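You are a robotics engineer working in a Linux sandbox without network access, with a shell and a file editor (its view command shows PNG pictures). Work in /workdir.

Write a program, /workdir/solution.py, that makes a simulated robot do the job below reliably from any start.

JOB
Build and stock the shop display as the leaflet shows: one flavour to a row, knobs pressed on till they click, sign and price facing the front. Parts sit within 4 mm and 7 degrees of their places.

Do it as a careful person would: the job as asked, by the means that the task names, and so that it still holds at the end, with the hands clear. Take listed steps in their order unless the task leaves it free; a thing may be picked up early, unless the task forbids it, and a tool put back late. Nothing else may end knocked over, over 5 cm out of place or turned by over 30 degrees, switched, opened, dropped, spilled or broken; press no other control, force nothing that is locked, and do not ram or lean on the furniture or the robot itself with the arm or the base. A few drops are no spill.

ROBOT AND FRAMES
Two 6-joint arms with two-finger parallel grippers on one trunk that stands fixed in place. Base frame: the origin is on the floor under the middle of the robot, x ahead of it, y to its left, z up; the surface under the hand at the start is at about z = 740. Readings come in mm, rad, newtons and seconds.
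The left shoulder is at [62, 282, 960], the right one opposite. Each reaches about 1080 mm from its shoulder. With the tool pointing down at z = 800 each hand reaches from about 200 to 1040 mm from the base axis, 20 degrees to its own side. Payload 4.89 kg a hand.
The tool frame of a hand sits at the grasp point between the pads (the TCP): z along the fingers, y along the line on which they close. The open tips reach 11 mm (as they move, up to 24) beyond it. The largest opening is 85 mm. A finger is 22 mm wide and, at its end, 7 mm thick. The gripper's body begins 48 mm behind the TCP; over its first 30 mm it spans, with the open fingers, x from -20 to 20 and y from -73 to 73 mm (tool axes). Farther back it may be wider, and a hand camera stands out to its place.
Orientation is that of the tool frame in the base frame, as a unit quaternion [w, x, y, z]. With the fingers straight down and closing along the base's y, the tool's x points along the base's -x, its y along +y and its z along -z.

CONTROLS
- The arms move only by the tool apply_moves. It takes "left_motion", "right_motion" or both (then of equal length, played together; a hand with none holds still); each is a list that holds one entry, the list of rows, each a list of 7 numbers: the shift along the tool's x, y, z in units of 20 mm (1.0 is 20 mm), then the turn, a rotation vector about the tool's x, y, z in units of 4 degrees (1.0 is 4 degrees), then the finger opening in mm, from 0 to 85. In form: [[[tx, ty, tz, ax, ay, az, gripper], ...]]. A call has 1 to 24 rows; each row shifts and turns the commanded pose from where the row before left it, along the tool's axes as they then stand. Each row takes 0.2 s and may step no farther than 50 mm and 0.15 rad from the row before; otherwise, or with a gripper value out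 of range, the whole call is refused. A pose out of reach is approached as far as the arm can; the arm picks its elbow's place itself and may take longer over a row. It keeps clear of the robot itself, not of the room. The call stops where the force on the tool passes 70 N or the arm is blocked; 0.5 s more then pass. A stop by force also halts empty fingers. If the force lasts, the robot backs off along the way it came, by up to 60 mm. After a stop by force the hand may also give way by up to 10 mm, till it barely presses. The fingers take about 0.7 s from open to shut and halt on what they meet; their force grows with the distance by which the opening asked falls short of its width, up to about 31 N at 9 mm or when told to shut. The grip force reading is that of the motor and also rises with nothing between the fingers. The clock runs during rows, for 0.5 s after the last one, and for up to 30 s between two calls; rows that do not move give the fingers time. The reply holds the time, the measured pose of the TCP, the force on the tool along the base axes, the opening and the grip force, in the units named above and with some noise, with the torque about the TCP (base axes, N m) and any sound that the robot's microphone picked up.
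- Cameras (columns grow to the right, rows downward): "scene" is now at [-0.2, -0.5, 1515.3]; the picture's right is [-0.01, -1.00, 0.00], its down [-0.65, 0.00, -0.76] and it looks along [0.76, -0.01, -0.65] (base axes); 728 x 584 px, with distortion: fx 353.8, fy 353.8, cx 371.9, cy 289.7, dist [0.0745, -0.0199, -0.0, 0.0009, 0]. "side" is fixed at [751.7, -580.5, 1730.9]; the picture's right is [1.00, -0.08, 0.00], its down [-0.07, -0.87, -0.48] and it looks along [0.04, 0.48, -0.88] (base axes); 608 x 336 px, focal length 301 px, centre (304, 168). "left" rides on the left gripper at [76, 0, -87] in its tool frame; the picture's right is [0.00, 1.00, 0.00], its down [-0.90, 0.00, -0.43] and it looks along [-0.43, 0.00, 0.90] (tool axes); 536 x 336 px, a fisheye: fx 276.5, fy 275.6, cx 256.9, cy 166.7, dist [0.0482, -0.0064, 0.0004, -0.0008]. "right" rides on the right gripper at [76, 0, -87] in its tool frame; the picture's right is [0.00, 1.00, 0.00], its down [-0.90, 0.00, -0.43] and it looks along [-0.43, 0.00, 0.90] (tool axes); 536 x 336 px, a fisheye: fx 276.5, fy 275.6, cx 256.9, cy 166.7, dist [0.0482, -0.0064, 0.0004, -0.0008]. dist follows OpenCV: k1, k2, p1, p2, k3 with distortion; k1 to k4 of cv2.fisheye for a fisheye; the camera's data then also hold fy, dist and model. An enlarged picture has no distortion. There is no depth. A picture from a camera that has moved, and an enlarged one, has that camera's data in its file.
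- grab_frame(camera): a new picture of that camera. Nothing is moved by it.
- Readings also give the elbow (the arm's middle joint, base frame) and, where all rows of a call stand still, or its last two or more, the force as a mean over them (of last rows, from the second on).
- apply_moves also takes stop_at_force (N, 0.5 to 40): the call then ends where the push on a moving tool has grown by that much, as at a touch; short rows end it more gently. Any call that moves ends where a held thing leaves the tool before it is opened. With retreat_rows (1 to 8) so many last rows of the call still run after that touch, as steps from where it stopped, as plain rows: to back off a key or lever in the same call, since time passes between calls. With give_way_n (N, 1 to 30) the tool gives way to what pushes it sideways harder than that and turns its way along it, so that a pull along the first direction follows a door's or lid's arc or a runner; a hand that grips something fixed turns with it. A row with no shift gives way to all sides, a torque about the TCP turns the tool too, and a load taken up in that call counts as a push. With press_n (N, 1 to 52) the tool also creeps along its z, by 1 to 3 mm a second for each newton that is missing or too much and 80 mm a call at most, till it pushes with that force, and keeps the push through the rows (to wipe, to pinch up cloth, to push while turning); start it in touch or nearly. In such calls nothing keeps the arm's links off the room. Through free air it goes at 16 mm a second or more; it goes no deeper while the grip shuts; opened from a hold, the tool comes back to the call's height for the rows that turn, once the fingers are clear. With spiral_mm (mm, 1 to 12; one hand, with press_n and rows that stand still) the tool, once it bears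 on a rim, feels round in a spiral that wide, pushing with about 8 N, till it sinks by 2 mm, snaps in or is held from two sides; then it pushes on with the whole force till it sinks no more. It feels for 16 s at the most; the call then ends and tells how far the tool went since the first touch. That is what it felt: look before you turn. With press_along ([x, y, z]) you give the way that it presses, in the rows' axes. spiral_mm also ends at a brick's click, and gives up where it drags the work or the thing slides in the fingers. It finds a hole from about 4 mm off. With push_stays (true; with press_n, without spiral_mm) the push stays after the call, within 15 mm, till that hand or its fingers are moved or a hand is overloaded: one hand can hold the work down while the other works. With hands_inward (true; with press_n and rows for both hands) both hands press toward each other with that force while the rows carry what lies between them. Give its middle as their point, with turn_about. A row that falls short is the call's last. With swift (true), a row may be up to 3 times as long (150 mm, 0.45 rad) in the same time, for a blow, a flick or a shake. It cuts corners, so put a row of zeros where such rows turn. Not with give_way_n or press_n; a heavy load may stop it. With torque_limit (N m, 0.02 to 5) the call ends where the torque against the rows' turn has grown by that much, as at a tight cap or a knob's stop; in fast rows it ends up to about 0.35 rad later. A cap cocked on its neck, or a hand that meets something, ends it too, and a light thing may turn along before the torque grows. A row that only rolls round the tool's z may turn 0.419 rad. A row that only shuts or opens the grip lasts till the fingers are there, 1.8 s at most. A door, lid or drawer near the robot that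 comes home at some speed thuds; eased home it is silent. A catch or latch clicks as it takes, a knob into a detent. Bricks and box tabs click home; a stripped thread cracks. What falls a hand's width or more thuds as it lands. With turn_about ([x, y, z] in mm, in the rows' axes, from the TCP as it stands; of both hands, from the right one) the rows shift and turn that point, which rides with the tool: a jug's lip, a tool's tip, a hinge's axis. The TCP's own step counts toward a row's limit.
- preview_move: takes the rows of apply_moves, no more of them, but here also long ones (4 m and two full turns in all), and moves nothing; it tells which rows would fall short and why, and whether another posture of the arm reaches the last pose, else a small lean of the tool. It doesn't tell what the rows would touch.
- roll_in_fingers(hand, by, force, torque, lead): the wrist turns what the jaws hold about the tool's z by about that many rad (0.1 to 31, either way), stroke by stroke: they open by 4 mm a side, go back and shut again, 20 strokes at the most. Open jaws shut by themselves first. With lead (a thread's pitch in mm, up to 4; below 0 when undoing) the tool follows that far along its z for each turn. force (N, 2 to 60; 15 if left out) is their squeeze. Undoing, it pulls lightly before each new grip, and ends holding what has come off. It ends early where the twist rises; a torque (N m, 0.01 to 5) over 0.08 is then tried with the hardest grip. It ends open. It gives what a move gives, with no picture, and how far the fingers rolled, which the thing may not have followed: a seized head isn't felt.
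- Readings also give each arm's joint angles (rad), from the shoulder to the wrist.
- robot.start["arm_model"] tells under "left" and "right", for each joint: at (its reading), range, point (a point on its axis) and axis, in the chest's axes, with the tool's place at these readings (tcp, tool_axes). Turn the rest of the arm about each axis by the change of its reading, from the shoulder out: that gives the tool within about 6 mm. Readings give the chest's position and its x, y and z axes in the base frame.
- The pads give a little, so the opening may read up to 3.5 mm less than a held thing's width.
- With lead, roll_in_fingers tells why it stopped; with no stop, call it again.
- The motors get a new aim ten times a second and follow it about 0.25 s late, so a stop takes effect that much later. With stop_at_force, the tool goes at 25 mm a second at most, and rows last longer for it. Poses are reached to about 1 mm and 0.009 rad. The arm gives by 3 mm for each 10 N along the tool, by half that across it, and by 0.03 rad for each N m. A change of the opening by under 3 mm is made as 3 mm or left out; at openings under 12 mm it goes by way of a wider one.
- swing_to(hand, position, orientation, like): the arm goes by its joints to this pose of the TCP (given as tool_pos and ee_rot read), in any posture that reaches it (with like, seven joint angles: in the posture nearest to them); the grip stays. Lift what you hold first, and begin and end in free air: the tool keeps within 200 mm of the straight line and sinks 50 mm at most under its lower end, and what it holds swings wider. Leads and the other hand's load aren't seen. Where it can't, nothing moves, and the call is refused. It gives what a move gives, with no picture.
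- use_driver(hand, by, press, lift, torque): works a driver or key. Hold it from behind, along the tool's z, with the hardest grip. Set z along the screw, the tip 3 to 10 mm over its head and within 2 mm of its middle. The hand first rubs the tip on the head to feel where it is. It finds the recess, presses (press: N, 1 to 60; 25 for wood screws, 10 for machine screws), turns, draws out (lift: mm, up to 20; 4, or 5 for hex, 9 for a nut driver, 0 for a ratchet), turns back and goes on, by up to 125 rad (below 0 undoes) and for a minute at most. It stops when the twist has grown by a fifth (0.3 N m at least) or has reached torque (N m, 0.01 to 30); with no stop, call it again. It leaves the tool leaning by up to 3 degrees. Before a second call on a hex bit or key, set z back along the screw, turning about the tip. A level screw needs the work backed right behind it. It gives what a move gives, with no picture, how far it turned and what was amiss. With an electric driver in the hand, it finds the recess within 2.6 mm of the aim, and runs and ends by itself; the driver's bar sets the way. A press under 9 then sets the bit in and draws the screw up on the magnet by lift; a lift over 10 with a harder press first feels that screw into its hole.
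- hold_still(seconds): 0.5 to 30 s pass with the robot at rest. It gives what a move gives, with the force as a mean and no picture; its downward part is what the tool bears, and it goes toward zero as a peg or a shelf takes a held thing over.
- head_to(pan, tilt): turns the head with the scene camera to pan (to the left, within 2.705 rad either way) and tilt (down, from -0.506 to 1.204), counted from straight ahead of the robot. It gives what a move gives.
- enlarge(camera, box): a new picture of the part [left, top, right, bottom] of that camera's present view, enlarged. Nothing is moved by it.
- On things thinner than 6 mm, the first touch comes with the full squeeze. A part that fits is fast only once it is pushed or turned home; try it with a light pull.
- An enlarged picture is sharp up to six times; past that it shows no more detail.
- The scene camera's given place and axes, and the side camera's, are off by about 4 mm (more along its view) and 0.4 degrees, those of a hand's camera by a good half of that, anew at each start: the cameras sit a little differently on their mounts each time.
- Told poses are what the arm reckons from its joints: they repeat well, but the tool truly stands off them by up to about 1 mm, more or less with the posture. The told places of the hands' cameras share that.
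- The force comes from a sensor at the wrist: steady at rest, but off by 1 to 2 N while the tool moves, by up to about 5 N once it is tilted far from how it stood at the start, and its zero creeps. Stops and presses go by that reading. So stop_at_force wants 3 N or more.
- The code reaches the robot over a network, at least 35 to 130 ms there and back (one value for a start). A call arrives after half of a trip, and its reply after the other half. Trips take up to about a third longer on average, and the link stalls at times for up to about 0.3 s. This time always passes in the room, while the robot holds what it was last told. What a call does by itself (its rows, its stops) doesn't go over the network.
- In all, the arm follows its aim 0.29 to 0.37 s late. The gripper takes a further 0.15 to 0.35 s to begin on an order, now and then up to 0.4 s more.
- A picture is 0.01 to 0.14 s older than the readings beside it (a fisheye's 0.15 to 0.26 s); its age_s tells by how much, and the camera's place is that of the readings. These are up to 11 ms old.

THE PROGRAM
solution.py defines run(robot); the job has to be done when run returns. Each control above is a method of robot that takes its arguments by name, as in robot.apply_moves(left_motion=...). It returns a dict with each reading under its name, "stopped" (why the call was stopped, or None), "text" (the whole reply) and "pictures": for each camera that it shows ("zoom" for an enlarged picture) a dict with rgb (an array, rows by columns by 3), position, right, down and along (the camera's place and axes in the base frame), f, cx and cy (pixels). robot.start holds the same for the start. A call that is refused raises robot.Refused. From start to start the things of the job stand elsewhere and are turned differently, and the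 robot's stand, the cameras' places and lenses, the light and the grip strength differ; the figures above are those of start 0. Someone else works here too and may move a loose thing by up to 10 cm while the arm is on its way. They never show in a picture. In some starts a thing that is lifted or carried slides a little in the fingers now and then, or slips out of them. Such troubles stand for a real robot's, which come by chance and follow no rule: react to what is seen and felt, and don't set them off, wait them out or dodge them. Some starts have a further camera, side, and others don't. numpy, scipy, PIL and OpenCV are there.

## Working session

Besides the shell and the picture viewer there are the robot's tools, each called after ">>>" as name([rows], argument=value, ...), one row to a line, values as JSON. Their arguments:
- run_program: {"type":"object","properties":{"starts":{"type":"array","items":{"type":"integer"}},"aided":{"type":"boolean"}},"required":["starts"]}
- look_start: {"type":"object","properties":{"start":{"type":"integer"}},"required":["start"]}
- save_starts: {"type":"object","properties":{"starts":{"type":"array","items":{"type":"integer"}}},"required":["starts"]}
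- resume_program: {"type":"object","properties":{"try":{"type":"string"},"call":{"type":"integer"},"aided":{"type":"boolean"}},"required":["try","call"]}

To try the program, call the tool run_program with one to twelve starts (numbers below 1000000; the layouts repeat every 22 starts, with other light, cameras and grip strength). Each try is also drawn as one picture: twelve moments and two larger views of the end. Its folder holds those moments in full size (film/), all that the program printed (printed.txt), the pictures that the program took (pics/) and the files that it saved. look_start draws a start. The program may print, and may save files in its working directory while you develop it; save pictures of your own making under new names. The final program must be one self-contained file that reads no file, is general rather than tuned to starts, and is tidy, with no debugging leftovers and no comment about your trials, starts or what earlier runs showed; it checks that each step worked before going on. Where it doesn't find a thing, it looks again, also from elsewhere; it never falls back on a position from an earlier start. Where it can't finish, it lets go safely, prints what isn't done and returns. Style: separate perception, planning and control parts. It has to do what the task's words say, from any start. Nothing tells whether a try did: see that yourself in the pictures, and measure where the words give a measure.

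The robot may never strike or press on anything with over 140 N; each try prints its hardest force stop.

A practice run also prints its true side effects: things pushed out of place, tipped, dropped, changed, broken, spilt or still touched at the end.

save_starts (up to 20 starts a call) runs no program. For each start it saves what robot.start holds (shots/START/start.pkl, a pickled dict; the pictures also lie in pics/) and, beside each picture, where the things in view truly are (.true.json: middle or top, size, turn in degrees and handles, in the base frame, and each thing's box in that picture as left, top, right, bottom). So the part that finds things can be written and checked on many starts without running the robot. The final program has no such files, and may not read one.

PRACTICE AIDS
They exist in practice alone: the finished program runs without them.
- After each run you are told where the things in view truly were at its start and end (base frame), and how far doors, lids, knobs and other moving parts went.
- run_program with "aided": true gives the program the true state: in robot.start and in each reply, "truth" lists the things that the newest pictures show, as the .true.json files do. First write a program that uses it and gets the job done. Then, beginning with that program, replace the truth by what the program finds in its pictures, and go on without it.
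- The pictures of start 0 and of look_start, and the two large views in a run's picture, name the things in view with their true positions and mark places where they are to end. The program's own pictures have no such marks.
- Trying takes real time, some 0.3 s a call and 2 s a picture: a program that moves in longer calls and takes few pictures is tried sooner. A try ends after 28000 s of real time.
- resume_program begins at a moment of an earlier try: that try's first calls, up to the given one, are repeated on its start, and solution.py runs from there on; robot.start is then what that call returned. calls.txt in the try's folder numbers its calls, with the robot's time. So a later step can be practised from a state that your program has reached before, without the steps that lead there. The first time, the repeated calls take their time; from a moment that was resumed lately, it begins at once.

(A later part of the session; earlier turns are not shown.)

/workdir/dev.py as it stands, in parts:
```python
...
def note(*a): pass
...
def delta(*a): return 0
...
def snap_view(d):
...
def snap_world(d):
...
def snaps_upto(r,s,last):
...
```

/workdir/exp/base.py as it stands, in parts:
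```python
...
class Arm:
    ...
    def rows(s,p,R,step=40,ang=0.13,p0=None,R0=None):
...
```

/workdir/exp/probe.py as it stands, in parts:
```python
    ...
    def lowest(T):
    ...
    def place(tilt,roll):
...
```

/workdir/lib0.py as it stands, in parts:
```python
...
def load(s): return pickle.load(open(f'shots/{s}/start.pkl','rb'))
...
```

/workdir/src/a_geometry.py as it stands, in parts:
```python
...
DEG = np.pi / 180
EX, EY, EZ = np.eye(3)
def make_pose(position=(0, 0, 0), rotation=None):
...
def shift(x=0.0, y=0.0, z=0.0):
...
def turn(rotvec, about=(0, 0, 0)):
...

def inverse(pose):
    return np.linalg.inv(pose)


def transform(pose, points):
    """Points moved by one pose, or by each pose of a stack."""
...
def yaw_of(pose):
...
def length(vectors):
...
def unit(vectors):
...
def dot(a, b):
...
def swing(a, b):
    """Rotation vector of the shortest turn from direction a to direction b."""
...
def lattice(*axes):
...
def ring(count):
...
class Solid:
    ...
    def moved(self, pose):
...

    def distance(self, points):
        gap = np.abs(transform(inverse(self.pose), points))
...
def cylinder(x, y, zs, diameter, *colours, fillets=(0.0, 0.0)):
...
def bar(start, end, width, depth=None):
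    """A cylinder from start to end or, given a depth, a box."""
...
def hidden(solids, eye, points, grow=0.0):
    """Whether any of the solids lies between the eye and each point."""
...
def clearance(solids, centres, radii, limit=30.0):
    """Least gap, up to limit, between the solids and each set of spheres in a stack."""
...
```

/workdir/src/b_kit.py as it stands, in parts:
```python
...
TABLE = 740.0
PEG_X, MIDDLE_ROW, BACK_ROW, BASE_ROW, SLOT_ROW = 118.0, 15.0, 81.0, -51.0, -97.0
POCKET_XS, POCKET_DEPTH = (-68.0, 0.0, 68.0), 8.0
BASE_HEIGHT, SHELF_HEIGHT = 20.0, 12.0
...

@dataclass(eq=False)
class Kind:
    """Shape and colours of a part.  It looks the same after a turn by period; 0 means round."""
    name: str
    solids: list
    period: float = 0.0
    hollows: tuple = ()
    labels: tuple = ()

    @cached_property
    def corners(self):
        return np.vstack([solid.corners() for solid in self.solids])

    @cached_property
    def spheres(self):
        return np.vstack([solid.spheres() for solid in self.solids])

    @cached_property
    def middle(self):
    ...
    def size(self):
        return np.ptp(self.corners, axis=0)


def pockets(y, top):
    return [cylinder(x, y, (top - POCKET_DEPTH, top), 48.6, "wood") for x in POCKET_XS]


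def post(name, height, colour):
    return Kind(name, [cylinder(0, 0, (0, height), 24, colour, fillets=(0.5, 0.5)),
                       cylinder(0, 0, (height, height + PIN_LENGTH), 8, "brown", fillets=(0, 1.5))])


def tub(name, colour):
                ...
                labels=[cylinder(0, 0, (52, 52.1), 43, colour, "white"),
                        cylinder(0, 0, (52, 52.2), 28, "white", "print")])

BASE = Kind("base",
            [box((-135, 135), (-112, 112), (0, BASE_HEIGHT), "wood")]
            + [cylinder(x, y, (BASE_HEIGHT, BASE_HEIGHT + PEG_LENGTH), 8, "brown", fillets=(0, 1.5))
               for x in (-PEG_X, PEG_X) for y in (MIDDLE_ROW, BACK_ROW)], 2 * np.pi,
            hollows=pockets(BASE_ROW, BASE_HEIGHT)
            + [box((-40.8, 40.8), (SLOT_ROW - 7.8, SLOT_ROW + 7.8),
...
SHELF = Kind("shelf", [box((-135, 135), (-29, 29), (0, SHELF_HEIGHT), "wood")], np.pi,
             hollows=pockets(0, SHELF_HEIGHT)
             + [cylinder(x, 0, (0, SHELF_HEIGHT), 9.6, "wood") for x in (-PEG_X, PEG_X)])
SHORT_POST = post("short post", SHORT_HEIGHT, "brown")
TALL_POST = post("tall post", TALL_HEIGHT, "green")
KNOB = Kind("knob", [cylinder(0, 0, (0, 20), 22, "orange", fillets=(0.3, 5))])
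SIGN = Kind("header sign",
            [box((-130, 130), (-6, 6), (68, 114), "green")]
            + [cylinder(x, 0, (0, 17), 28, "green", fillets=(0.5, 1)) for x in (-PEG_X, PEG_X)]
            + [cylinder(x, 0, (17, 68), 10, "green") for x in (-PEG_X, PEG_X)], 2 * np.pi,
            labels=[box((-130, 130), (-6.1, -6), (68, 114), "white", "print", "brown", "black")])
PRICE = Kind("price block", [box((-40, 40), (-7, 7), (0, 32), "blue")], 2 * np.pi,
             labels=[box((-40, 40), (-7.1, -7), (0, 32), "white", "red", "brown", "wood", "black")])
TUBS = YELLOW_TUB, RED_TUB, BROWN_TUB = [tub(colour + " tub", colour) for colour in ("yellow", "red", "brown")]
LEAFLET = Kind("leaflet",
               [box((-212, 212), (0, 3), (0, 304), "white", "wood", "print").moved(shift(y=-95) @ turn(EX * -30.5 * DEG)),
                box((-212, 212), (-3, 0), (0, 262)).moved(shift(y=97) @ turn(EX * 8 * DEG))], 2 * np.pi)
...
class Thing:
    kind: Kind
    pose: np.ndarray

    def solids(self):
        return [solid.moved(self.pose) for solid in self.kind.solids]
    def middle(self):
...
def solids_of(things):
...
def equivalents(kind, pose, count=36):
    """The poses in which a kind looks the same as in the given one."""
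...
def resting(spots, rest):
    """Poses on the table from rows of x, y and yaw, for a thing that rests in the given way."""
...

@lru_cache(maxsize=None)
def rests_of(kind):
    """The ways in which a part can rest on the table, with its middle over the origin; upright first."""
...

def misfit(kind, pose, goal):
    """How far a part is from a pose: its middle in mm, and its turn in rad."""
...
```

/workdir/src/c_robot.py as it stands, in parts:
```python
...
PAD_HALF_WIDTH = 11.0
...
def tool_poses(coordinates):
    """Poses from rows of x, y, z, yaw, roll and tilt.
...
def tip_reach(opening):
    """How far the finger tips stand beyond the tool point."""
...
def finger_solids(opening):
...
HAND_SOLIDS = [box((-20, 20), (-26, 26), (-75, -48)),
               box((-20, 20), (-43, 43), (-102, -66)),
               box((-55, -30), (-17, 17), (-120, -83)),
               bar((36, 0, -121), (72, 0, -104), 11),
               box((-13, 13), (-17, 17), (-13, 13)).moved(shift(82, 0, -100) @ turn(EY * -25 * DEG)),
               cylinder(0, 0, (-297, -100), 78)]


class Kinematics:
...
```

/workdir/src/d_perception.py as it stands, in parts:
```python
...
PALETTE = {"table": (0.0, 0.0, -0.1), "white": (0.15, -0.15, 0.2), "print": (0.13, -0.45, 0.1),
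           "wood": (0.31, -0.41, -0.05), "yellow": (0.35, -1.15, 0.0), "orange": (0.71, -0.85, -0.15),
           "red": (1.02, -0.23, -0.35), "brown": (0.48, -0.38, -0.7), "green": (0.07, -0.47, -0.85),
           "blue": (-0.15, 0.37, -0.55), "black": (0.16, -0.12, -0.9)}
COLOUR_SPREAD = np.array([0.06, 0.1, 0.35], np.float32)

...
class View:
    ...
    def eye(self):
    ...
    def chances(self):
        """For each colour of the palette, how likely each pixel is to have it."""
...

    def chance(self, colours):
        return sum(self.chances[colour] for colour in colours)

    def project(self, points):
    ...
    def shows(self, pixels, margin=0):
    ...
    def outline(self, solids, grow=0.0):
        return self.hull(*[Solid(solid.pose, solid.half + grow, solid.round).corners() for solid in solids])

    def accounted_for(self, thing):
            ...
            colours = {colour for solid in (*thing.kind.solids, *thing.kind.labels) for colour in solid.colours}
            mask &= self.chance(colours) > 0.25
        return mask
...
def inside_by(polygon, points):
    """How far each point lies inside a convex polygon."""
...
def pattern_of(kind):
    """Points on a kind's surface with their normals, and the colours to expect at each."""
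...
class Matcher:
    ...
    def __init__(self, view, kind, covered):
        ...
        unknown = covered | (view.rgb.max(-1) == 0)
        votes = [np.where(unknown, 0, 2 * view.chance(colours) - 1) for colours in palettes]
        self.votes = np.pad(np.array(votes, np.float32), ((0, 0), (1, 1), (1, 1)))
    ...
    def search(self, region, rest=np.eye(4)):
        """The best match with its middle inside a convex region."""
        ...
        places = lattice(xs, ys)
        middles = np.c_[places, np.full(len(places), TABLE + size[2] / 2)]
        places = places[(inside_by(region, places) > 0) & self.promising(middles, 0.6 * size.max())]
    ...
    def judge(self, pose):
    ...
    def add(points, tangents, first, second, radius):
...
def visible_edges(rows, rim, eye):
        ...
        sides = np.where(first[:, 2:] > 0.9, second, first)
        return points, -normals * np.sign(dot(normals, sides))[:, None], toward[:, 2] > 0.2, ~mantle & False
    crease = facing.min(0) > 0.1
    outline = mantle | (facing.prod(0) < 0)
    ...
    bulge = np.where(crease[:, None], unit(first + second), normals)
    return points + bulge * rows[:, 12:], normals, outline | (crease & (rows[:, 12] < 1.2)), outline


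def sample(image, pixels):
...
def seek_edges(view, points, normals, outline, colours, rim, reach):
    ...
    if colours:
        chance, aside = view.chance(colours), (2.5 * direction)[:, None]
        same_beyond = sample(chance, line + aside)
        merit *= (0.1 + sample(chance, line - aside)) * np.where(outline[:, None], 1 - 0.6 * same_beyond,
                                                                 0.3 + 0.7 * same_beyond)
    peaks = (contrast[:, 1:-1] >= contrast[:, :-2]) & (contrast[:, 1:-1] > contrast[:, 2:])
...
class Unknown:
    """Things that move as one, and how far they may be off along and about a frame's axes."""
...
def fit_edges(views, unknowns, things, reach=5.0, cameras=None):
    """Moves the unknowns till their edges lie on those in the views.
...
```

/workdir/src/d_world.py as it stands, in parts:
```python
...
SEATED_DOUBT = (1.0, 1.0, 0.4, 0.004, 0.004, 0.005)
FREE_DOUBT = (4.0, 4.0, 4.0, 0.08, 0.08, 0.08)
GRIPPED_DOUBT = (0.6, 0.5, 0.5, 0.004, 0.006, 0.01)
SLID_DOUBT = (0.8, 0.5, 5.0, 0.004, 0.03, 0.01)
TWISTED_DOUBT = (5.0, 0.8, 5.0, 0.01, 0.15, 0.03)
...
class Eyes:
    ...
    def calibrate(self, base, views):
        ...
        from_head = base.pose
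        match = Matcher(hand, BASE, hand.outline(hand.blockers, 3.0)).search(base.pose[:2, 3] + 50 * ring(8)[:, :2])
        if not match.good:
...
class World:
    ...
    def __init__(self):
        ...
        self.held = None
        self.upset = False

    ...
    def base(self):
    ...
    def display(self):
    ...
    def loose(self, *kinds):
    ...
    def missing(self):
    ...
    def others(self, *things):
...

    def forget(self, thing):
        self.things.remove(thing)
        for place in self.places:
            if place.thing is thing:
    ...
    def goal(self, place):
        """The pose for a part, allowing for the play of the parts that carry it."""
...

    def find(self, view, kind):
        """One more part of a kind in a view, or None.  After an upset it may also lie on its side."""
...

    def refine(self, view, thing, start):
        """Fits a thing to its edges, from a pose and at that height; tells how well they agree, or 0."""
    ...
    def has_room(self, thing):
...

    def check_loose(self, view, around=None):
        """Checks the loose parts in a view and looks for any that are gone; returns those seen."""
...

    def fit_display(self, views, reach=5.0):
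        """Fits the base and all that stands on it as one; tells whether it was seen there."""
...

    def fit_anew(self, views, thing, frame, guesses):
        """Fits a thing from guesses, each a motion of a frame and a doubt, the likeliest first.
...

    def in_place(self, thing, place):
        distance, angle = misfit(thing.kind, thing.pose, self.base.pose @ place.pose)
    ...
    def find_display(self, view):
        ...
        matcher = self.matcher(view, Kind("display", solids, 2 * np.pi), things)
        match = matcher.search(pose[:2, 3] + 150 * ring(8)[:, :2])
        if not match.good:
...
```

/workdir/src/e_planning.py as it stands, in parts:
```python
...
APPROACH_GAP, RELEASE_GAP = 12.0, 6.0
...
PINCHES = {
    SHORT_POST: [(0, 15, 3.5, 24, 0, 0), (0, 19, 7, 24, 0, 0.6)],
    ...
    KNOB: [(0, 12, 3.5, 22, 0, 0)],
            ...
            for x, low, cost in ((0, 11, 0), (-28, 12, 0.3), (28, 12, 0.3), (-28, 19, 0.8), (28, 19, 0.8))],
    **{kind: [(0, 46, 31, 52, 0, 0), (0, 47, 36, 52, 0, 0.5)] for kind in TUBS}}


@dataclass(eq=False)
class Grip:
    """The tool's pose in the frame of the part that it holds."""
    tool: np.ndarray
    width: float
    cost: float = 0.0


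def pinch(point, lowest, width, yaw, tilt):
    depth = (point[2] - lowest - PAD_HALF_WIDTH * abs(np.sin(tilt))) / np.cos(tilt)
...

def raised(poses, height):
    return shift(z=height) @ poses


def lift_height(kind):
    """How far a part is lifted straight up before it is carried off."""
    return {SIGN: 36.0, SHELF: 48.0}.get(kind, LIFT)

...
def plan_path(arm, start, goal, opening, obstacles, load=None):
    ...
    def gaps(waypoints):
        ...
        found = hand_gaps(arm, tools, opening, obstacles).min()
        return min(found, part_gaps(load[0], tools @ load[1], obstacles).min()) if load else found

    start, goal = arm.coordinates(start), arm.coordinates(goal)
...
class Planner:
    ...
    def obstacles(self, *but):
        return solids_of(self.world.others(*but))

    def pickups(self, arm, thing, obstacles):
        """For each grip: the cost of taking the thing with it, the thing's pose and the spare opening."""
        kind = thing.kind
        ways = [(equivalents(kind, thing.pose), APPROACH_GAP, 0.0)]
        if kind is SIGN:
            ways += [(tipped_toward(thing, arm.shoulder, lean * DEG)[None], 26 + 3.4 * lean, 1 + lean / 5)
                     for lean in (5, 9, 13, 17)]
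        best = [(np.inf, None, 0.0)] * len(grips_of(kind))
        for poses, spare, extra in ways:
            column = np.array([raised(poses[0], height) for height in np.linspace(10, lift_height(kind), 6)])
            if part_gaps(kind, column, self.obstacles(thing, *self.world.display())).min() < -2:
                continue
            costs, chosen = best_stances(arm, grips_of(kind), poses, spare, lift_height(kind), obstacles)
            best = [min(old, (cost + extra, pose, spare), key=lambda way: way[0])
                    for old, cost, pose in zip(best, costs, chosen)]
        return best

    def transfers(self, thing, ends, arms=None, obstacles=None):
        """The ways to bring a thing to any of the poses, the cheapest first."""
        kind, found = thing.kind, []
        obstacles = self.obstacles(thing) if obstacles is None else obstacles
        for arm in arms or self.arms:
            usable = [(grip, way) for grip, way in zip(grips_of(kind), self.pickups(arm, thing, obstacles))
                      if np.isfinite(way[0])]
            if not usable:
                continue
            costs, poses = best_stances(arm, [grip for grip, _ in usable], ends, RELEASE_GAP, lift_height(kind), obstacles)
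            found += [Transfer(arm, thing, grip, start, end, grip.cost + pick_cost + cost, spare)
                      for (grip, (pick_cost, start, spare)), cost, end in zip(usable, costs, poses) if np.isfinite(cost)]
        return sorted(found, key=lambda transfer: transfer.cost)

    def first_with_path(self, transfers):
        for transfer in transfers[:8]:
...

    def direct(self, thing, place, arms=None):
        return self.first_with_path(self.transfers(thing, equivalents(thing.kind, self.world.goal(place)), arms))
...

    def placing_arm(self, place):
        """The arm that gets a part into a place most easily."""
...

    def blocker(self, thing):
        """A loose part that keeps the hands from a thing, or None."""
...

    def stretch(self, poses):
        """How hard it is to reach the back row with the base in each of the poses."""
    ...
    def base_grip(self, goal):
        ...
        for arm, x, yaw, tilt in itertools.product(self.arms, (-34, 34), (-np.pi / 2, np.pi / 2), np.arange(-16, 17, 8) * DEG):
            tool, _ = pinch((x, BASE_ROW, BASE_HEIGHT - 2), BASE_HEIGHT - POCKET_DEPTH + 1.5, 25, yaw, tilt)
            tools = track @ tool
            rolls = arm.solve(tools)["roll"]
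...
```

```bash
cd /workdir && cp -r src /tmp/src_v2 && python3 - <<'E'
import re
def sub(path, old, new, count=1):
    s=open(path).read()
    assert s.count(old)>=1, (path, old)
    if count==1: assert s.count(old)==1, (path, old, s.count(old))
    open(path,'w').write(s.replace(old,new))

# geometry
sub('src/a_geometry.py','''    def corners(self):
        if self.round:
            local = np.vstack''','''    def grown(self, margin):
        return Solid(self.pose, self.half + margin, self.round)

    def corners(self):
        if self.round:
            local = np.vstack''')
sub('src/a_geometry.py','''    def spheres(self):
        """Rows of centre and radius that fill the solid, its corners included."""
        radius = self.half.min()
        step = max(1.7 * radius, 6.0)''','''    def spheres(self, spacing=1.7):
        """Rows of centre and radius that fill the solid, its corners included."""
        radius = self.half.min()
        step = max(spacing * radius, 6.0)''')
sub('src/a_geometry.py','''def inverse(pose):
    return np.linalg.inv(pose)
''','''def raised(poses, height):
    return shift(z=height) @ poses


def inverse(pose):
    return np.linalg.inv(pose)
''')
sub('src/e_planning.py','''def raised(poses, height):
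    return shift(z=height) @ poses


''','')
sub('src/a_geometry.py','''@dataclass
class Solid:''','''def circle(centre, radius):
    """A polygon around a point, seen from above."""
    return centre[:2] + radius * ring(8)[:, :2]


@dataclass
class Solid:''')

# kit
sub('src/b_kit.py','''    """Shape and colours of a part.  It looks the same after a turn by period; 0 means round."""
    name: str
    solids: list
    period: float = 0.0
    hollows: tuple = ()
    labels: tuple = ()
''','''    """Shape and colours of a part.

    It looks the same after a turn by period; 0 means round.  Falls are the angles about
    its x, in degrees, at which it comes to rest when it is knocked over.
    """
    name: str
    solids: list
    period: float = 0.0
    hollows: tuple = ()
    labels: tuple = ()
    falls: tuple = ()
''')
sub('src/b_kit.py','''        return np.ptp(self.corners, axis=0)

''','''        return np.ptp(self.corners, axis=0)

    @cached_property
    def rests(self):
        """The ways in which it can rest on a level, with its middle over the origin; upright first."""
        fallen = [turn(EX * angle * DEG) @ shift(*-self.middle) for angle in self.falls]
        return [np.eye(4)] + [raised(pose, -min(solid.moved(pose).lowest() for solid in self.solids))
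                              for pose in fallen]

''')
sub('src/a_geometry.py','''    def distance(self, points):''','''    def lowest(self):
        drops = np.abs(self.pose[2, :3]) * self.half
        return self.pose[2, 3] - drops[2] - (length(drops[:2]) if self.round else drops[:2].sum())

    def distance(self, points):''')
sub('src/b_kit.py','''"brown", fillets=(0, 1.5))])
''','''"brown", fillets=(0, 1.5))], falls=(90,))
''')
sub('src/b_kit.py','''28, "white", "print")])''','''28, "white", "print")], falls=(86.6, 180))''')
sub('src/b_kit.py','''KNOB = Kind("knob", [cylinder(0, 0, (0, 20), 22, "orange", fillets=(0.3, 5))])''','''KNOB = Kind("knob", [cylinder(0, 0, (0, 20), 22, "orange", fillets=(0.3, 5))],
            labels=[cylinder(0, 0, (-0.1, 0), 9, "brown", "black")], falls=(90, 180))''')
sub('src/b_kit.py','''"white", "print", "brown", "black")])''','''"white", "print", "brown", "black")],
            falls=(94, -94))''')
sub('src/b_kit.py','''"white", "red", "brown", "wood", "black")])''','''"white", "red", "brown", "wood", "black")],
             falls=(90, -90))''')
sub('src/b_kit.py','''    kind: Kind
    pose: np.ndarray

    def solids(self):''','''    """A part, and whether it is known for sure which way up and round it is."""
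    kind: Kind
    pose: np.ndarray
    sure: bool = True

    @property
    def upright(self):
        return self.pose[2, 2] > 0.8

    def solids(self):''')
s=open('src/b_kit.py').read()
a=s.index('@lru_cache(maxsize=None)\ndef rests_of'); b=s.index('def misfit')
open('src/b_kit.py','w').write(s[:a]+s[b:])

# robot
sub('src/c_robot.py','''               cylinder(0, 0, (-297, -100), 78)]
''','''               cylinder(0, 0, (-297, -100), 78)]
CAMERA_GUARD = bar((22, 0, -72), (76, 0, -96), 30)  # fills the hollow between palm and camera
''')

# perception
sub('src/d_perception.py','''COLOUR_SPREAD = ''','''SHADED = {"orange": "brown", "red": "brown", "brown": "black", "green": "black", "blue": "black"}
COLOUR_SPREAD = ''')
sub('src/d_perception.py','''    def chance(self, colours):
        return sum(self.chances[colour] for colour in colours)
''','''    def chance(self, colours, leniency=0.0):
        """How likely each pixel is to have one of the colours or, leniently, their shaded look."""
        shades = {SHADED.get(colour, colour) for colour in colours} - set(colours) if leniency else ()
        return (sum(self.chances[colour] for colour in colours)
                + leniency * sum(self.chances[shade] for shade in shades))
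''')
sub('src/d_perception.py','''[Solid(solid.pose, solid.half + grow, solid.round).corners() for solid in solids]''','''[solid.grown(grow).corners() for solid in solids]''')
sub('src/d_perception.py','''mask &= self.chance(colours) > 0.25''','''mask &= self.chance(colours, 0.5) > 0.25''')
sub('src/d_perception.py','''2 * view.chance(colours) - 1''','''2 * view.chance(colours, 0.35) - 1''')
sub('src/d_perception.py','''np.full(len(places), TABLE + size[2] / 2)]''','''np.full(len(places), TABLE + transform(rest, self.kind.middle)[2])]''')
sub('src/d_perception.py','''        chance, aside = view.chance(colours), (2.5 * direction)[:, None]
        same_beyond = sample(chance, line + aside)
        merit *= (0.1 + sample(chance, line - aside)) * np.where(outline[:, None], 1 - 0.6 * same_beyond,
                                                                 0.3 + 0.7 * same_beyond)''','''        chance, aside = view.chance(colours, 0.6), (2.5 * direction)[:, None]
        within, beyond = sample(chance, line - aside), sample(chance, line + aside)
        merit *= (0.1 + within) * np.where(outline[:, None], 1 - 0.6 * beyond, 0.3 + 0.7 * beyond)''')
sub('src/d_perception.py','''        return points, -normals * np.sign(dot(normals, sides))[:, None], toward[:, 2] > 0.2, ~mantle & False
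''','''        return points, -normals * np.sign(dot(normals, sides))[:, None], toward[:, 2] > 0.2, np.zeros_like(mantle)
''')
sub('src/d_perception.py','''    return points + bulge * rows[:, 12:], normals, outline | (crease & (rows[:, 12] < 1.2)), outline
''','''    end_on = (np.abs(dot(tangents, toward)) > 0.985) | (sine[:, 0] > 0.8)
    return points + bulge * rows[:, 12:], normals, (outline | (crease & (rows[:, 12] < 1.2))) & ~end_on, outline
''')
E
python3 /dev/stdin <<'E'
import os; os.chdir('/workdir')
from dev import *
def held(r,s,n,kind):
    S=snaps_upto(r,s,n+12)
    v=snap_view(S[n]); W=snap_world(S[n]); t=min((t for t in W.things if t.kind is kind),key=lambda t:length(t.middle()-v.eye))
    if W.held is t:
        tool=[P for nm,P,g in S[n]['arms'] if nm==v.camera][0]
        closing = unit(tool[:3, 1] * (1, 1, 0))
        frame = make_pose(transform(tool, EZ * 14), np.c_[np.cross(closing, EZ), closing, EZ])
        u=Unknown([t],frame,GRIPPED_DOUBT)
    else:
        pl=min(W.places,key=lambda p:length((W.goal(p)-t.pose)[:3,3])); t.pose=W.goal(pl); u=Unknown([t],t.pose,SEATED_DOUBT)
    p0=t.pose; fr=u.frame; out=[]
    for dz in (0,6,-6):
        t.pose=raised(p0,dz); u.frame=fr; fit_edges([v],[u],W.things,2.0); out.append('%.2f/%d'%(u.agreement,u.count))
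    print(n,kind.name,out)
held(15,0,121,TALL_POST); held(15,0,125,TALL_POST); held(14,0,269,KNOB); held(15,2,330,SHORT_POST); held(15,2,337,SHORT_POST); held(14,0,274,KNOB); held(15,2,124,TALL_POST); held(15,2,653,PRICE)
E
```

```text
121 tall post ['0.80/97', '0.59/92', '0.53/104']
125 tall post ['0.79/136', '0.66/136', '0.92/116']
269 knob ['1.00/61', '0.26/62', '0.31/64']
330 short post ['0.97/64', '0.52/67', '0.94/64']
337 short post ['0.88/81', '0.88/81', '0.88/81']
274 knob ['0.92/62', '0.82/62', '0.48/65']
124 tall post ['0.82/136', '0.74/136', '0.92/116']
653 price block ['0.96/55', '0.71/48', '0.93/58']
```

```bash
cd /workdir && cat > exp/colours.py <<'E'
from dev import *
import collections,pickle
acc=collections.defaultdict(list)
def collect(r,s,last=800,stride=2):
    S=snaps_upto(r,s,last); rng=np.random.default_rng(0)
    for n in sorted(S)[10::stride]:
        d=S[n]
        if d['table'] is None or d['camera']=='scene': continue
        v=snap_view(d); W=snap_world(d)
        for t in W.things:
            if t.kind in(LEAFLET,): continue
            if (t.middle()-v.eye)@v.pose[:3,2]<30 or length(t.middle()-v.eye)>330: continue
            if not v.shows(v.project(t.middle())): continue
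            P,N,Ly,pal=pattern_of(t.kind); P=transform(t.pose,P); N=N@t.pose[:3,:3].T
            ok=(dot(N,unit(v.eye-P))>0.25)&v.shows(v.project(P),2)
            pr=P+3*unit(v.eye-P)
            ok&=~hidden(solids_of(W.others(t)),v.eye,pr,1.5)&~hidden(v.blockers,v.eye,pr,2.0)&~hidden(t.solids(),v.eye,P+8*unit(v.eye-P),0.0)
            px=v.project(P[ok]).round().astype(int)
            F=v.features[px[:,1],px[:,0]]-v.tone
            for k,p in enumerate(pal):
                if len(p)==1: acc[(t.kind.name,p[0])].append(F[Ly[ok]==k][:40])
for r,s,l in ((14,0,760),(15,2,740),(15,0,400),(15,3,80),(15,1,124)): collect(r,s,l)
pickle.dump(dict(acc),open('/tmp/cols.pkl','wb'))
names=list(PALETTE)
for k,F in acc.items():
    F=np.vstack(F); 
    if not len(F): continue
    g=(F[:,None]-np.array([PALETTE[n] for n in names]))/COLOUR_SPREAD; f=(1+(g*g).sum(-1)/4)**-4; f/=f.sum(1,keepdims=True); m=f.mean(0)
    print(k,len(F),' '.join('%s %.2f'%(names[i],m[i]) for i in np.argsort(-m)[:4]),np.percentile(F,[10,50,90],axis=0).T.round(2).tolist())
E
python3 exp/colours.py
```

```text
('yellow tub', 'yellow') 2606 yellow 0.97 wood 0.02 print 0.00 brown 0.00 [[0.35, 0.38, 0.42], [-1.51, -1.3, -0.98], [-0.4, -0.09, 0.11]]
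('price block', 'blue') 1384 blue 0.88 table 0.09 black 0.03 white 0.00 [[-0.2, -0.11, 0.01], [0.25, 0.36, 0.43], [-0.86, -0.48, -0.24]]
('shelf', 'wood') 3935 wood 0.89 brown 0.09 print 0.01 white 0.00 [[0.31, 0.33, 0.37], [-0.47, -0.42, -0.36], [-0.51, -0.07, 0.16]]
('header sign', 'green') 743 green 0.85 black 0.06 print 0.04 table 0.04 [[0.02, 0.08, 0.12], [-0.57, -0.44, -0.28], [-1.1, -0.87, -0.59]]
('tall post', 'brown') 3474 brown 0.96 wood 0.02 black 0.01 orange 0.01 [[0.44, 0.51, 0.55], [-0.55, -0.47, -0.36], [-1.22, -0.87, -0.68]]
('tall post', 'green') 4101 green 0.80 print 0.07 black 0.05 wood 0.05 [[0.05, 0.12, 0.22], [-0.63, -0.52, -0.35], [-1.3, -0.86, -0.64]]
('short post', 'brown') 1761 brown 0.93 wood 0.03 black 0.02 orange 0.01 [[0.41, 0.49, 0.55], [-0.52, -0.4, -0.28], [-1.15, -0.77, -0.46]]
('knob', 'orange') 3895 orange 0.90 brown 0.08 table 0.01 wood 0.00 [[0.65, 0.72, 0.76], [-1.0, -0.84, -0.56], [-0.66, -0.25, 0.01]]
('base', 'brown') 106 brown 0.97 wood 0.02 orange 0.00 print 0.00 [[0.45, 0.48, 0.51], [-0.54, -0.41, -0.34], [-0.94, -0.56, -0.49]]
('base', 'wood') 3567 wood 0.92 brown 0.06 print 0.01 white 0.01 [[0.3, 0.32, 0.35], [-0.46, -0.41, -0.35], [-0.49, 0.04, 0.23]]
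('brown tub', 'brown') 3104 brown 0.93 wood 0.03 table 0.02 black 0.02 [[0.41, 0.48, 0.53], [-0.38, -0.31, -0.24], [-1.01, -0.75, -0.51]]
('red tub', 'red') 2325 red 0.97 brown 0.02 orange 0.00 wood 0.00 [[0.88, 1.09, 1.17], [-0.32, -0.25, -0.18], [-0.77, -0.49, -0.22]]
```

```bash
cd /workdir && python3 - <<'E'
def sub(path, old, new):
    s=open(path).read()
    assert s.count(old)==1, (path, old, s.count(old))
    open(path,'w').write(s.replace(old,new))
def between(path, start, end, new):
    s=open(path).read()
    a=s.index(start); b=s.index(end,a) if end else len(s)
    open(path,'w').write(s[:a]+new+s[b:])
sub('src/d_perception.py','"green": (0.07, -0.47, -0.85)','"green": (0.11, -0.51, -0.88)')
W='src/d_world.py'
sub(W,'search(base.pose[:2, 3] + 50 * ring(8)[:, :2])','search(circle(base.pose[:, 3], 50))')
sub(W,'matcher.search(pose[:2, 3] + 150 * ring(8)[:, :2])','matcher.search(circle(pose[:, 3], 150))')
sub(W,'self.upset = False','self.upset = set()  # kinds of which a part may have fallen')
sub(W,'''    def forget(self, thing):
        self.things.remove(thing)
''','''    def forget(self, thing, fallen=False):
        self.things.remove(thing)
        if fallen or not thing.upright:
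            self.upset.add(thing.kind)
''')
between(W,'    def find(self, view, kind):','    def refine(','''    def levels(self):
        """Outline and height over the table of each surface on which a part can land."""
        boards = [thing.solids()[0] for thing in self.display() if thing.kind in (BASE, SHELF)]
        tops = [board.corners()[[1, 3, 7, 5]] for board in boards]
        return [(self.table, 0.0)] + [(top[:, :2], top[0, 2] - TABLE) for top in tops]

    def find(self, view, kind):
        """One more part of a kind in a view, or None.  After a fall it may lie anyhow and anywhere."""
        matcher, found, fallen = self.matcher(view, kind), [], kind in self.upset
        ways = itertools.product(self.levels(), kind.rests) if fallen else [((self.table, 0.0), np.eye(4))]
        for (region, height), rest in ways:
            match = matcher.search(region, raised(rest, height))
            if match.good:
                thing = Thing(kind, match.pose, sure=not fallen and kind is not PRICE)
                agreement = 1.0 if kind is LEAFLET else self.refine(view, thing, match.pose)
                note("found", kind.name, thing.pose[:3, 3], thing.pose[2, 2], match.score, match.share, agreement)  #D
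                if (agreement or fallen and match.score > 0.5) and self.has_room(thing):
                    found.append((agreement + match.score / match.share + 0.2 * thing.upright, thing))
        return max(found, key=lambda option: option[0])[1] if found else None

    def find_missing(self, view):
        """Looks for the parts whose whereabouts aren't known; returns those found."""
        known = len(self.things)
        for kind in self.missing():
            while kind in self.missing() and (thing := self.find(view, kind)):
                self.things.append(thing)
        self.upset &= set(self.missing())
        return self.things[known:]

    def identify(self, views, thing):
        """Finds from close views which way up and round a part is; tells whether it was seen."""
        kind, middle, trials = thing.kind, thing.middle(), []
        matchers = [self.matcher(view, kind, [thing]) for view in views]
        heights = [height for region, height in self.levels() if inside_by(region, middle) > -25]
        for height, rest, matcher in itertools.product(heights, kind.rests, matchers[:2]):
            match = matcher.search(circle(middle, 30 + kind.size[2] / 2), raised(rest, height))
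            if not match.good:
                continue
            thing.pose = match.pose
            unknown = Unknown([thing], make_pose(thing.middle()), FREE_DOUBT)
            fit_edges(views, [unknown], self.things, 5.0)
            for pose in (thing.pose, thing.pose @ turn(EZ * np.pi)) if unknown.borne_out else ():
                score = np.mean([matcher.judge(pose).score for matcher in matchers])
                trials.append((unknown.agreement + score + 0.05 * thing.upright, pose))
                note("  lies", kind.name, height, pose[:3, 3], pose[2, 2], unknown.agreement, score)  #D
        if trials:
            thing.pose, thing.sure = self.settled(kind, max(trials, key=lambda trial: trial[0])[1]), True
        return bool(trials)

    def settled(self, kind, pose):
        """A pose with any slight tilt or height over a surface taken out."""
        up, middle = pose[:3, 2], transform(pose, kind.middle)
        if up[2] < np.cos(5 * DEG):
            return pose
        pose = turn(swing(up, EZ), middle) @ pose
        floors = np.array([TABLE + height - depth for _, height in self.levels() for depth in (0, POCKET_DEPTH)])
        drop = min(floors - pose[2, 3], key=abs)
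        return raised(pose, drop * (abs(drop) < 2.5))

    def faces_away(self, view, thing):
        """Whether a part's label shows on the side that was taken for its back."""
        matcher = self.matcher(view, thing.kind, [thing])
        return matcher.near(thing.pose @ turn(EZ * np.pi)).score > matcher.near(thing.pose).score + 0.2

''')
between(W,'    def check_loose(','    def fit_display(','''    def still_there(self, view, thing, exact):
        """Whether a view shows a part where it was, or None if too little of that place shows."""
        pose, match = thing.pose, self.matcher(view, thing.kind, [thing]).near(thing.pose)
        if not exact and match.good and length((match.pose - pose)[:3, 3]) < 7:
            return True
        agreement = self.refine(view, thing, pose)
        if agreement < 0.7 and match.good:
            fitted = thing.pose
            if self.refine(view, thing, match.pose) < agreement:
                thing.pose = fitted
            elif not agreement and thing.pose is pose:
                thing.pose = match.pose
        if agreement or match.good:
            return True
        note("not seen", thing.kind.name, thing.pose[:2, 3], match.score, match.share)  #D
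        return False if match.share > 0.5 else None

    def check_loose(self, view, around=None):
        """Checks the loose parts in a view and looks for any that are gone; returns those seen."""
        things = [thing for thing in self.loose()
                  if thing.kind not in (LEAFLET, BASE) and view.shows(view.project(thing.middle()))]
        if around is not None:
            things = [thing for thing in things if length((thing.middle() - around)[:2]) < 110 + thing.kind.size[0] / 2]
        seen = self.find_missing(view)
        answers = [self.still_there(view, thing, around is not None) for thing in things]
        for thing, answer in zip(things, answers):
            if answer is False:
                self.forget(thing)
            elif answer:
                seen.append(thing)
        return seen + (self.find_missing(view) if False in answers else [])

''')
between(W,'    def fit_anew(','    def in_place(','''    def fit_anew(self, views, thing, frame, guesses, lowest=-np.inf):
        """Fits a thing from guesses: each a motion of a frame, a doubt and a handicap, the likeliest first.

        Returns the number of the guess that was borne out best, or None, and its agreement.
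        """
        expected, best = thing.pose, (-1.0, None, 0.0, thing.pose)
        for number, (motion, doubt, handicap) in enumerate(guesses):
            if best[0] > 0.95 - handicap:
                break
            thing.pose = frame @ motion @ inverse(frame) @ expected
            unknown = Unknown([thing], frame @ motion, doubt)
            fit_edges(views, [unknown], self.things, np.clip(1.2 * max(doubt), 2, 5))
            note("  fit", thing.kind.name, unknown.agreement, unknown.count, delta(frame, expected, thing.pose))  #D
            if unknown.borne_out and thing.pose[2, 3] > lowest and unknown.agreement - handicap > best[0]:
                best = (unknown.agreement - handicap, number, unknown.agreement, thing.pose)
        _, number, agreement, thing.pose = best
        return number, agreement

    def fit_held(self, views, tool):
        """Fits the part in a hand; tells whether it was seen, and whether it has slid."""
        closing = unit(tool[:3, 1] * (1, 1, 0))
        frame = make_pose(transform(tool, EZ * 14), np.c_[np.cross(closing, EZ), closing, EZ])
        twists = np.array([0, -12, 12]) / self.held.kind.size.max()
        guesses = [(shift(), GRIPPED_DOUBT, 0.0), (shift(z=-6), SLID_DOUBT, 0.14), (shift(z=-12), SLID_DOUBT, 0.17)]
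        guesses += [(turn(EY * angle), TWISTED_DOUBT, 0.18) for angle in twists] + [(shift(z=4), SLID_DOUBT, 0.2)]
        number, _ = self.fit_anew(views, self.held, frame, guesses)
        return number is not None, bool(number)

    def fit_placed(self, views, thing):
        """Fits a part that should be in its place; tells whether it was seen, and whether it surely sits."""
        frame = make_pose(thing.pose[:3, 3], self.base.pose[:3, :3])
        motions = [shift(), shift(z=5), shift(z=11)] + [shift(*(6 * way + 7 * EZ)) for way in ring(4)]
        guesses = [(shift(), SEATED_DOUBT, 0.0)] + [(motion, FREE_DOUBT, 0.12) for motion in motions]
        number, agreement = self.fit_anew(views, thing, frame, guesses, thing.pose[2, 3] - 2)
        return number is not None, number == 0 and agreement > 0.65

''')

P='src/e_planning.py'
sub(P,'''    **{kind: [(0, 46, 31, 52, 0, 0), (0, 47, 36, 52, 0, 0.5)] for kind in TUBS}}
''','''    **{kind: [(0, 46, 31, 52, 0, 0), (0, 47, 36, 52, 0, 0.5)] for kind in TUBS}}

# The same for fallen parts: x and height, how far the tips reach past that point, width, direction.
FALLEN_PINCHES = {
    SHORT_POST: [(0, 15, 4, 24, 0)],
    TALL_POST: [(0, 36, 4, 24, 0)],
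    KNOB: [(0, 11, 2.5, 22, 0)],
    SHELF: [],
    SIGN: [(x, 36, 2, 10, yaw) for x in (-PEG_X, PEG_X) for yaw in (-np.pi / 2, np.pi / 2)],
    PRICE: [(0, 19, -2.5, 80, yaw) for yaw in (-np.pi / 2, np.pi / 2)],
    **{kind: [(0, 46, 10, 52, 0), (0, 24, 10, 47, 0)] for kind in TUBS}}
''')
between(P,'def pinch(','def lift_height','''def pinch(point, depth, width, yaw, tilt):
    return tool_poses([*point, yaw, 0, tilt]) @ shift(z=depth - tip_reach(width))


def pinch_depth(room, tilt):
    """How far the tips may reach past a point that has so much room below it."""
    return min((room - PAD_HALF_WIDTH * abs(np.sin(tilt))) / np.cos(tilt), 22)


@lru_cache(maxsize=None)
def hand_spheres(opening):
    return np.vstack([solid.spheres() for solid in finger_solids(opening)]
                     + [solid.spheres(1.1) for solid in HAND_SOLIDS + [CAMERA_GUARD]])


def spares_the_part(kind, grip):
    """Whether only the pads touch a part in a grip."""
    spheres = hand_spheres(round(grip.width + 1))
    margins = np.where(spheres[:, 2] < -45, 5.0, -0.5)
    return clearance(kind.solids, transform(grip.tool[None], spheres[:, :3]), spheres[:, 3] + margins)[0] > 0


@lru_cache(maxsize=None)
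def grips_of(kind, upright=True):
    if upright:
        grips = [Grip(pinch((x, 0, height), depth, width, yaw, tilt), width, cost + (tilt / (28 * DEG)) ** 2)
                 for x, height, lowest, width, yaw, cost in PINCHES[kind] for tilt in np.arange(-48, 49, 8) * DEG
                 if (depth := pinch_depth(height - lowest, tilt)) > 2]
    else:
        grips = [Grip(pinch((x, 0, height), depth, width, yaw, side * tilt * DEG), width)
                 for x, height, depth, width, yaw in FALLEN_PINCHES[kind]
                 for tilt in (42, 48, 70, 90, 110, 132, 138) for side in (-1, 1)]
    return [grip for grip in grips if spares_the_part(kind, grip)]


''')
sub(P,'''        return min(found, part_gaps(load[0], tools @ load[1], obstacles).min()) if load else found
''','''        if load:
            poses = tools @ load[1]
            over_table = transform(poses, load[0].corners)[..., 2].min() - TABLE
            found = min(found, part_gaps(load[0], poses, obstacles).min(), over_table)
        return found
''')
sub(P,'''        return solids_of(self.world.others(*but))
''','''        """The solids of all other things; the loose sign, which tips at a touch, is given a wide berth."""
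        tippy = self.world.loose(SIGN)
        return [solid.grown(5.0 * (thing in tippy)) for thing in self.world.others(*but) for solid in thing.solids()]
''')
between(P,'    def pickups(','    def first_with_path','''    def pickups(self, arm, thing, obstacles):
        """For each grip: the cost of taking the thing with it, the thing's pose and the spare opening."""
        kind, grips = thing.kind, grips_of(thing.kind, thing.upright)
        ways = [(equivalents(kind, thing.pose), APPROACH_GAP, 0.0)]
        if kind is SIGN and thing.upright:
            ways += [(tipped_toward(thing, arm.shoulder, lean * DEG)[None], 26 + 3.4 * lean, 1 + lean / 5)
                     for lean in (5, 9, 13, 17)]
        best = [(np.inf, None, 0.0)] * len(grips)
        for poses, spare, extra in ways:
            column = np.array([raised(poses[0], height) for height in np.linspace(10, lift_height(kind), 6)])
            if grips and part_gaps(kind, column, solids_of(self.world.others(thing, *self.world.display()))).min() > -2:
                costs, chosen = best_stances(arm, grips, poses, spare, lift_height(kind), obstacles)
                best = [min(old, (cost + extra, pose, spare), key=lambda way: way[0])
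                        for old, cost, pose in zip(best, costs, chosen)]
        return best

    def transfers(self, thing, ends, arms):
        """The ways to bring a thing to any of the poses, the cheapest first."""
        kind, obstacles, found = thing.kind, self.obstacles(thing), []
        for arm in arms:
            usable = [(grip, way) for grip, way in zip(grips_of(kind, thing.upright), self.pickups(arm, thing, obstacles))
                      if np.isfinite(way[0])]
            if not usable:
                continue
            costs, poses = best_stances(arm, [grip for grip, _ in usable], ends, RELEASE_GAP, lift_height(kind), obstacles)
            found += [Transfer(arm, thing, grip, start, end, grip.cost + pick_cost + cost, spare)
                      for (grip, (pick_cost, start, spare)), cost, end in zip(usable, costs, poses) if np.isfinite(cost)]
        return sorted(found, key=lambda transfer: transfer.cost)

''')
between(P,'    def direct(','    def placing_arm','''    def direct(self, thing, place):
        return self.first_with_path(self.transfers(thing, equivalents(thing.kind, self.world.goal(place)), self.arms))

    def free_spots(self, thing, arms, rest, count=4):
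        """Poses on the table with room around them that are handy for the arms, the best first.

        A part that is to lie on its side points at the robot, ready to be stood up.
        """
        kind, table = thing.kind, self.world.table
        if abs(rest[2, 2]) < 0.5:
            yaws = [np.pi - np.arctan2(rest[1, 2], rest[0, 2])]
        else:
            yaws = yaw_of(self.world.base.pose) + np.array([0, np.pi / 2] if kind.period else [0])
        spots = lattice(*[np.arange(low, high, 14.0) for low, high in zip(table.min(0), table.max(0))], yaws)
        farthest = np.max([length(spots[:, :2] - arm.shoulder[:2]) for arm in arms], 0)
        poses, farthest = resting(spots[farthest < 960], rest), farthest[farthest < 960]
        footprint = kind.corners[transform(rest, kind.corners)[:, 2] < 4]
        margins = inside_by(table, transform(poses, footprint)).min(1)
        gaps = part_gaps(kind, poses, self.obstacles(thing) + self.reserved, 50.0 if thing.upright else 110.0)
        costs = (60 / np.maximum(gaps, 1) + 40 / np.maximum(margins, 1) + (np.maximum(farthest - 780, 0) / 110) ** 2
                 + length(poses[:, :2, 3] - thing.pose[:2, 3]) / 700)
        costs[(gaps < 12) | (margins < 15)] = np.inf
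        chosen = []
        while len(chosen) < count and np.isfinite(costs.min()):
            chosen.append(poses[costs.argmin()])
            costs[length(poses[:, :2, 3] - chosen[-1][:2, 3]) < 50] = np.inf
        return chosen

    def set_aside(self, thing, later_arm=None):
        """A transfer to a free spot, from which the given arm can take the thing later.

        A fallen part is stood up or, where that takes two steps, laid on its side.
        """
        kind = thing.kind
        rests = kind.rests[:1] if thing.upright else [rest for rest in kind.rests if rest[2, 2] > -0.5]
        arms = sorted(self.arms, key=lambda arm: length(arm.shoulder - thing.middle()))
        for rest, arm in itertools.product(rests, arms):
            for spot in self.free_spots(thing, [arm, later_arm or arm], rest):
                ends = equivalents(kind, spot)
                if rest[2, 2] > 0.5 and (kind is PRICE or kind is SIGN and not thing.upright):
                    ends = np.array([spot, spot @ turn(EZ * np.pi)])
                if transfer := self.first_with_path(self.transfers(thing, ends, [arm])):
                    return transfer
        return None

    def drop_off(self, arm):
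        """A transfer that takes what an arm holds to a free spot, or None."""
        thing, grip = arm.load, Grip(inverse(arm.hold), arm.load_width)
        rest = min(thing.kind.rests, key=lambda rest: length(rest[2, :3] - thing.pose[2, :3]))
        for spot in self.free_spots(thing, [arm], rest, 8):
            costs, ends = best_stances(arm, [grip], equivalents(thing.kind, spot), RELEASE_GAP,
                                       lift_height(thing.kind), self.obstacles(thing))
            if np.isfinite(costs[0]):
                return Transfer(arm, thing, grip, thing.pose, ends[0], costs[0])
        return None

''')
between(P,'    def blocker(','    def stretch(','''    def blockers(self, thing):
        """The loose parts near a thing, first those without which the hands would get at it."""
        def frees(other):
            obstacles = self.obstacles(thing, other)
            return any(np.isfinite(way[0]) for arm in self.arms for way in self.pickups(arm, thing, obstacles))

        gaps = {other: part_gaps(thing.kind, thing.pose[None], other.solids(), 130.0)[0]
                for other in self.world.loose(*PINCHES) if other is not thing and self.moved_aside.count(other) < 2}
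        near = sorted((other for other in gaps if gaps[other] < 130), key=gaps.get)
        return sorted(near[:5], key=lambda other: not frees(other))

    def next_transfer(self, place):
        """The next move toward filling a place, and whether it ends there."""
        goal = self.world.goal(place)
        things = sorted(self.world.loose(place.kind), key=lambda thing: length(thing.middle() - goal[:3, 3]))
        fallen, direct = [thing for thing in things if not thing.upright], []
        for thing in things:
            if thing.upright and not any(transfer.cost < 7 for transfer in direct):
                direct += filter(None, [self.direct(thing, place)])
        best = min(direct, key=lambda transfer: transfer.cost, default=None)
        if best and best.cost < 11:
            return best, True
        arm = self.placing_arm(place)
        for thing in things:
            if thing in fallen or self.moved_aside.count(thing) < (1 if best else 2):
                transfer = self.set_aside(thing, arm)
                if transfer and (best is None or transfer.cost < best.cost - 2):
                    return transfer, False
        if best:
            return best, True
        blockers = [blocker for thing in things for blocker in self.blockers(thing)]
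        return next(filter(None, map(self.set_aside, blockers)), None), False

''')
sub(P,'''            tool, _ = pinch((x, BASE_ROW, BASE_HEIGHT - 2), BASE_HEIGHT - POCKET_DEPTH + 1.5, 25, yaw, tilt)
''','''            tool = pinch((x, BASE_ROW, BASE_HEIGHT - 2), pinch_depth(POCKET_DEPTH - 3.5, tilt), 25, yaw, tilt)
''')
E
cat exp/plansim.py
```

```text
from dev import *
import pickle
def world_of(s):
    f=f'/tmp/world{s}.pkl'
    if os.path.exists(f):
        tab,L=pickle.load(open(f,'rb')); W=World(); W.table=tab; K={k.name:k for k in KIT}; W.things=[Thing(K[n],p) for n,p in L]; return W
    T,w,B,O,tab=calibrated(s); W=World(); W.table=find_table(w); W.find_missing(w); m=[k.name for k in W.missing()]
    for v in O:
        if W.missing(): W.find_missing(v)
    err=[min(length(q.pose[:2,3]-t.pose[:2,3]) for q in W.things if q.kind is t.kind) for t in T if any(q.kind is t.kind for q in W.things)]
    l=W.loose(LEAFLET)[0]
    print('world',s,m,[k.name for k in W.missing()],'err %.1f'%max(err),l.pose[:2,3].round(),round(yaw_of(l.pose)/DEG))
    pickle.dump((W.table,[(t.kind.name,t.pose) for t in W.things]),open(f,'wb')); return W
def desc(t):
    tool=t.start@t.grip.tool; e=t.end@t.grip.tool
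    return '%s %s t%d c%.1f'%(t.thing.kind.name[:6],t.arm.name[0],round(t.arm.coordinates(e)[5]/DEG),t.cost)+('' if t.spare_opening==12 else ' lean')
def sim(s):
    W=world_of(s); st=load(s); P=Planner(W,[Kinematics(n,st) for n in('left','right')]); t0=time.time(); out=[]
    g=P.base_goal(); out.append('base (%d,%d,%d)->(%d,%d,%d)'%(*W.base.pose[:2,3],yaw_of(W.base.pose)/DEG,*g[:2,3],yaw_of(g)/DEG))
    P.reserved=[BASE.solids[0].moved(p) for p in P.base_track(g)]
    for t in P.in_the_way(g):
        x=P.set_aside(t)
        if not x: out.append('FAIL aside '+t.kind.name); continue
        out.append('aside '+desc(x)); t.pose=x.end
    x=P.base_grip(g); out.append(desc(x) if x else 'FAIL base'); W.base.pose=g; P.reserved=[]
    for p in W.places:
        for i in range(4):
            x,final=P.next_transfer(p)
            if not x: out.append('FAIL '+p.name); break
            x.thing.pose=x.end; out.append(('' if final else 'ASIDE ')+desc(x))
            if final: p.thing=x.thing; break
            P.moved_aside.append(x.thing)
    print(s,'%.0fs'%(time.time()-t0),'; '.join(out),flush=True)
if __name__=='__main__':
    for s in map(int,sys.argv[1:]): sim(s)
```

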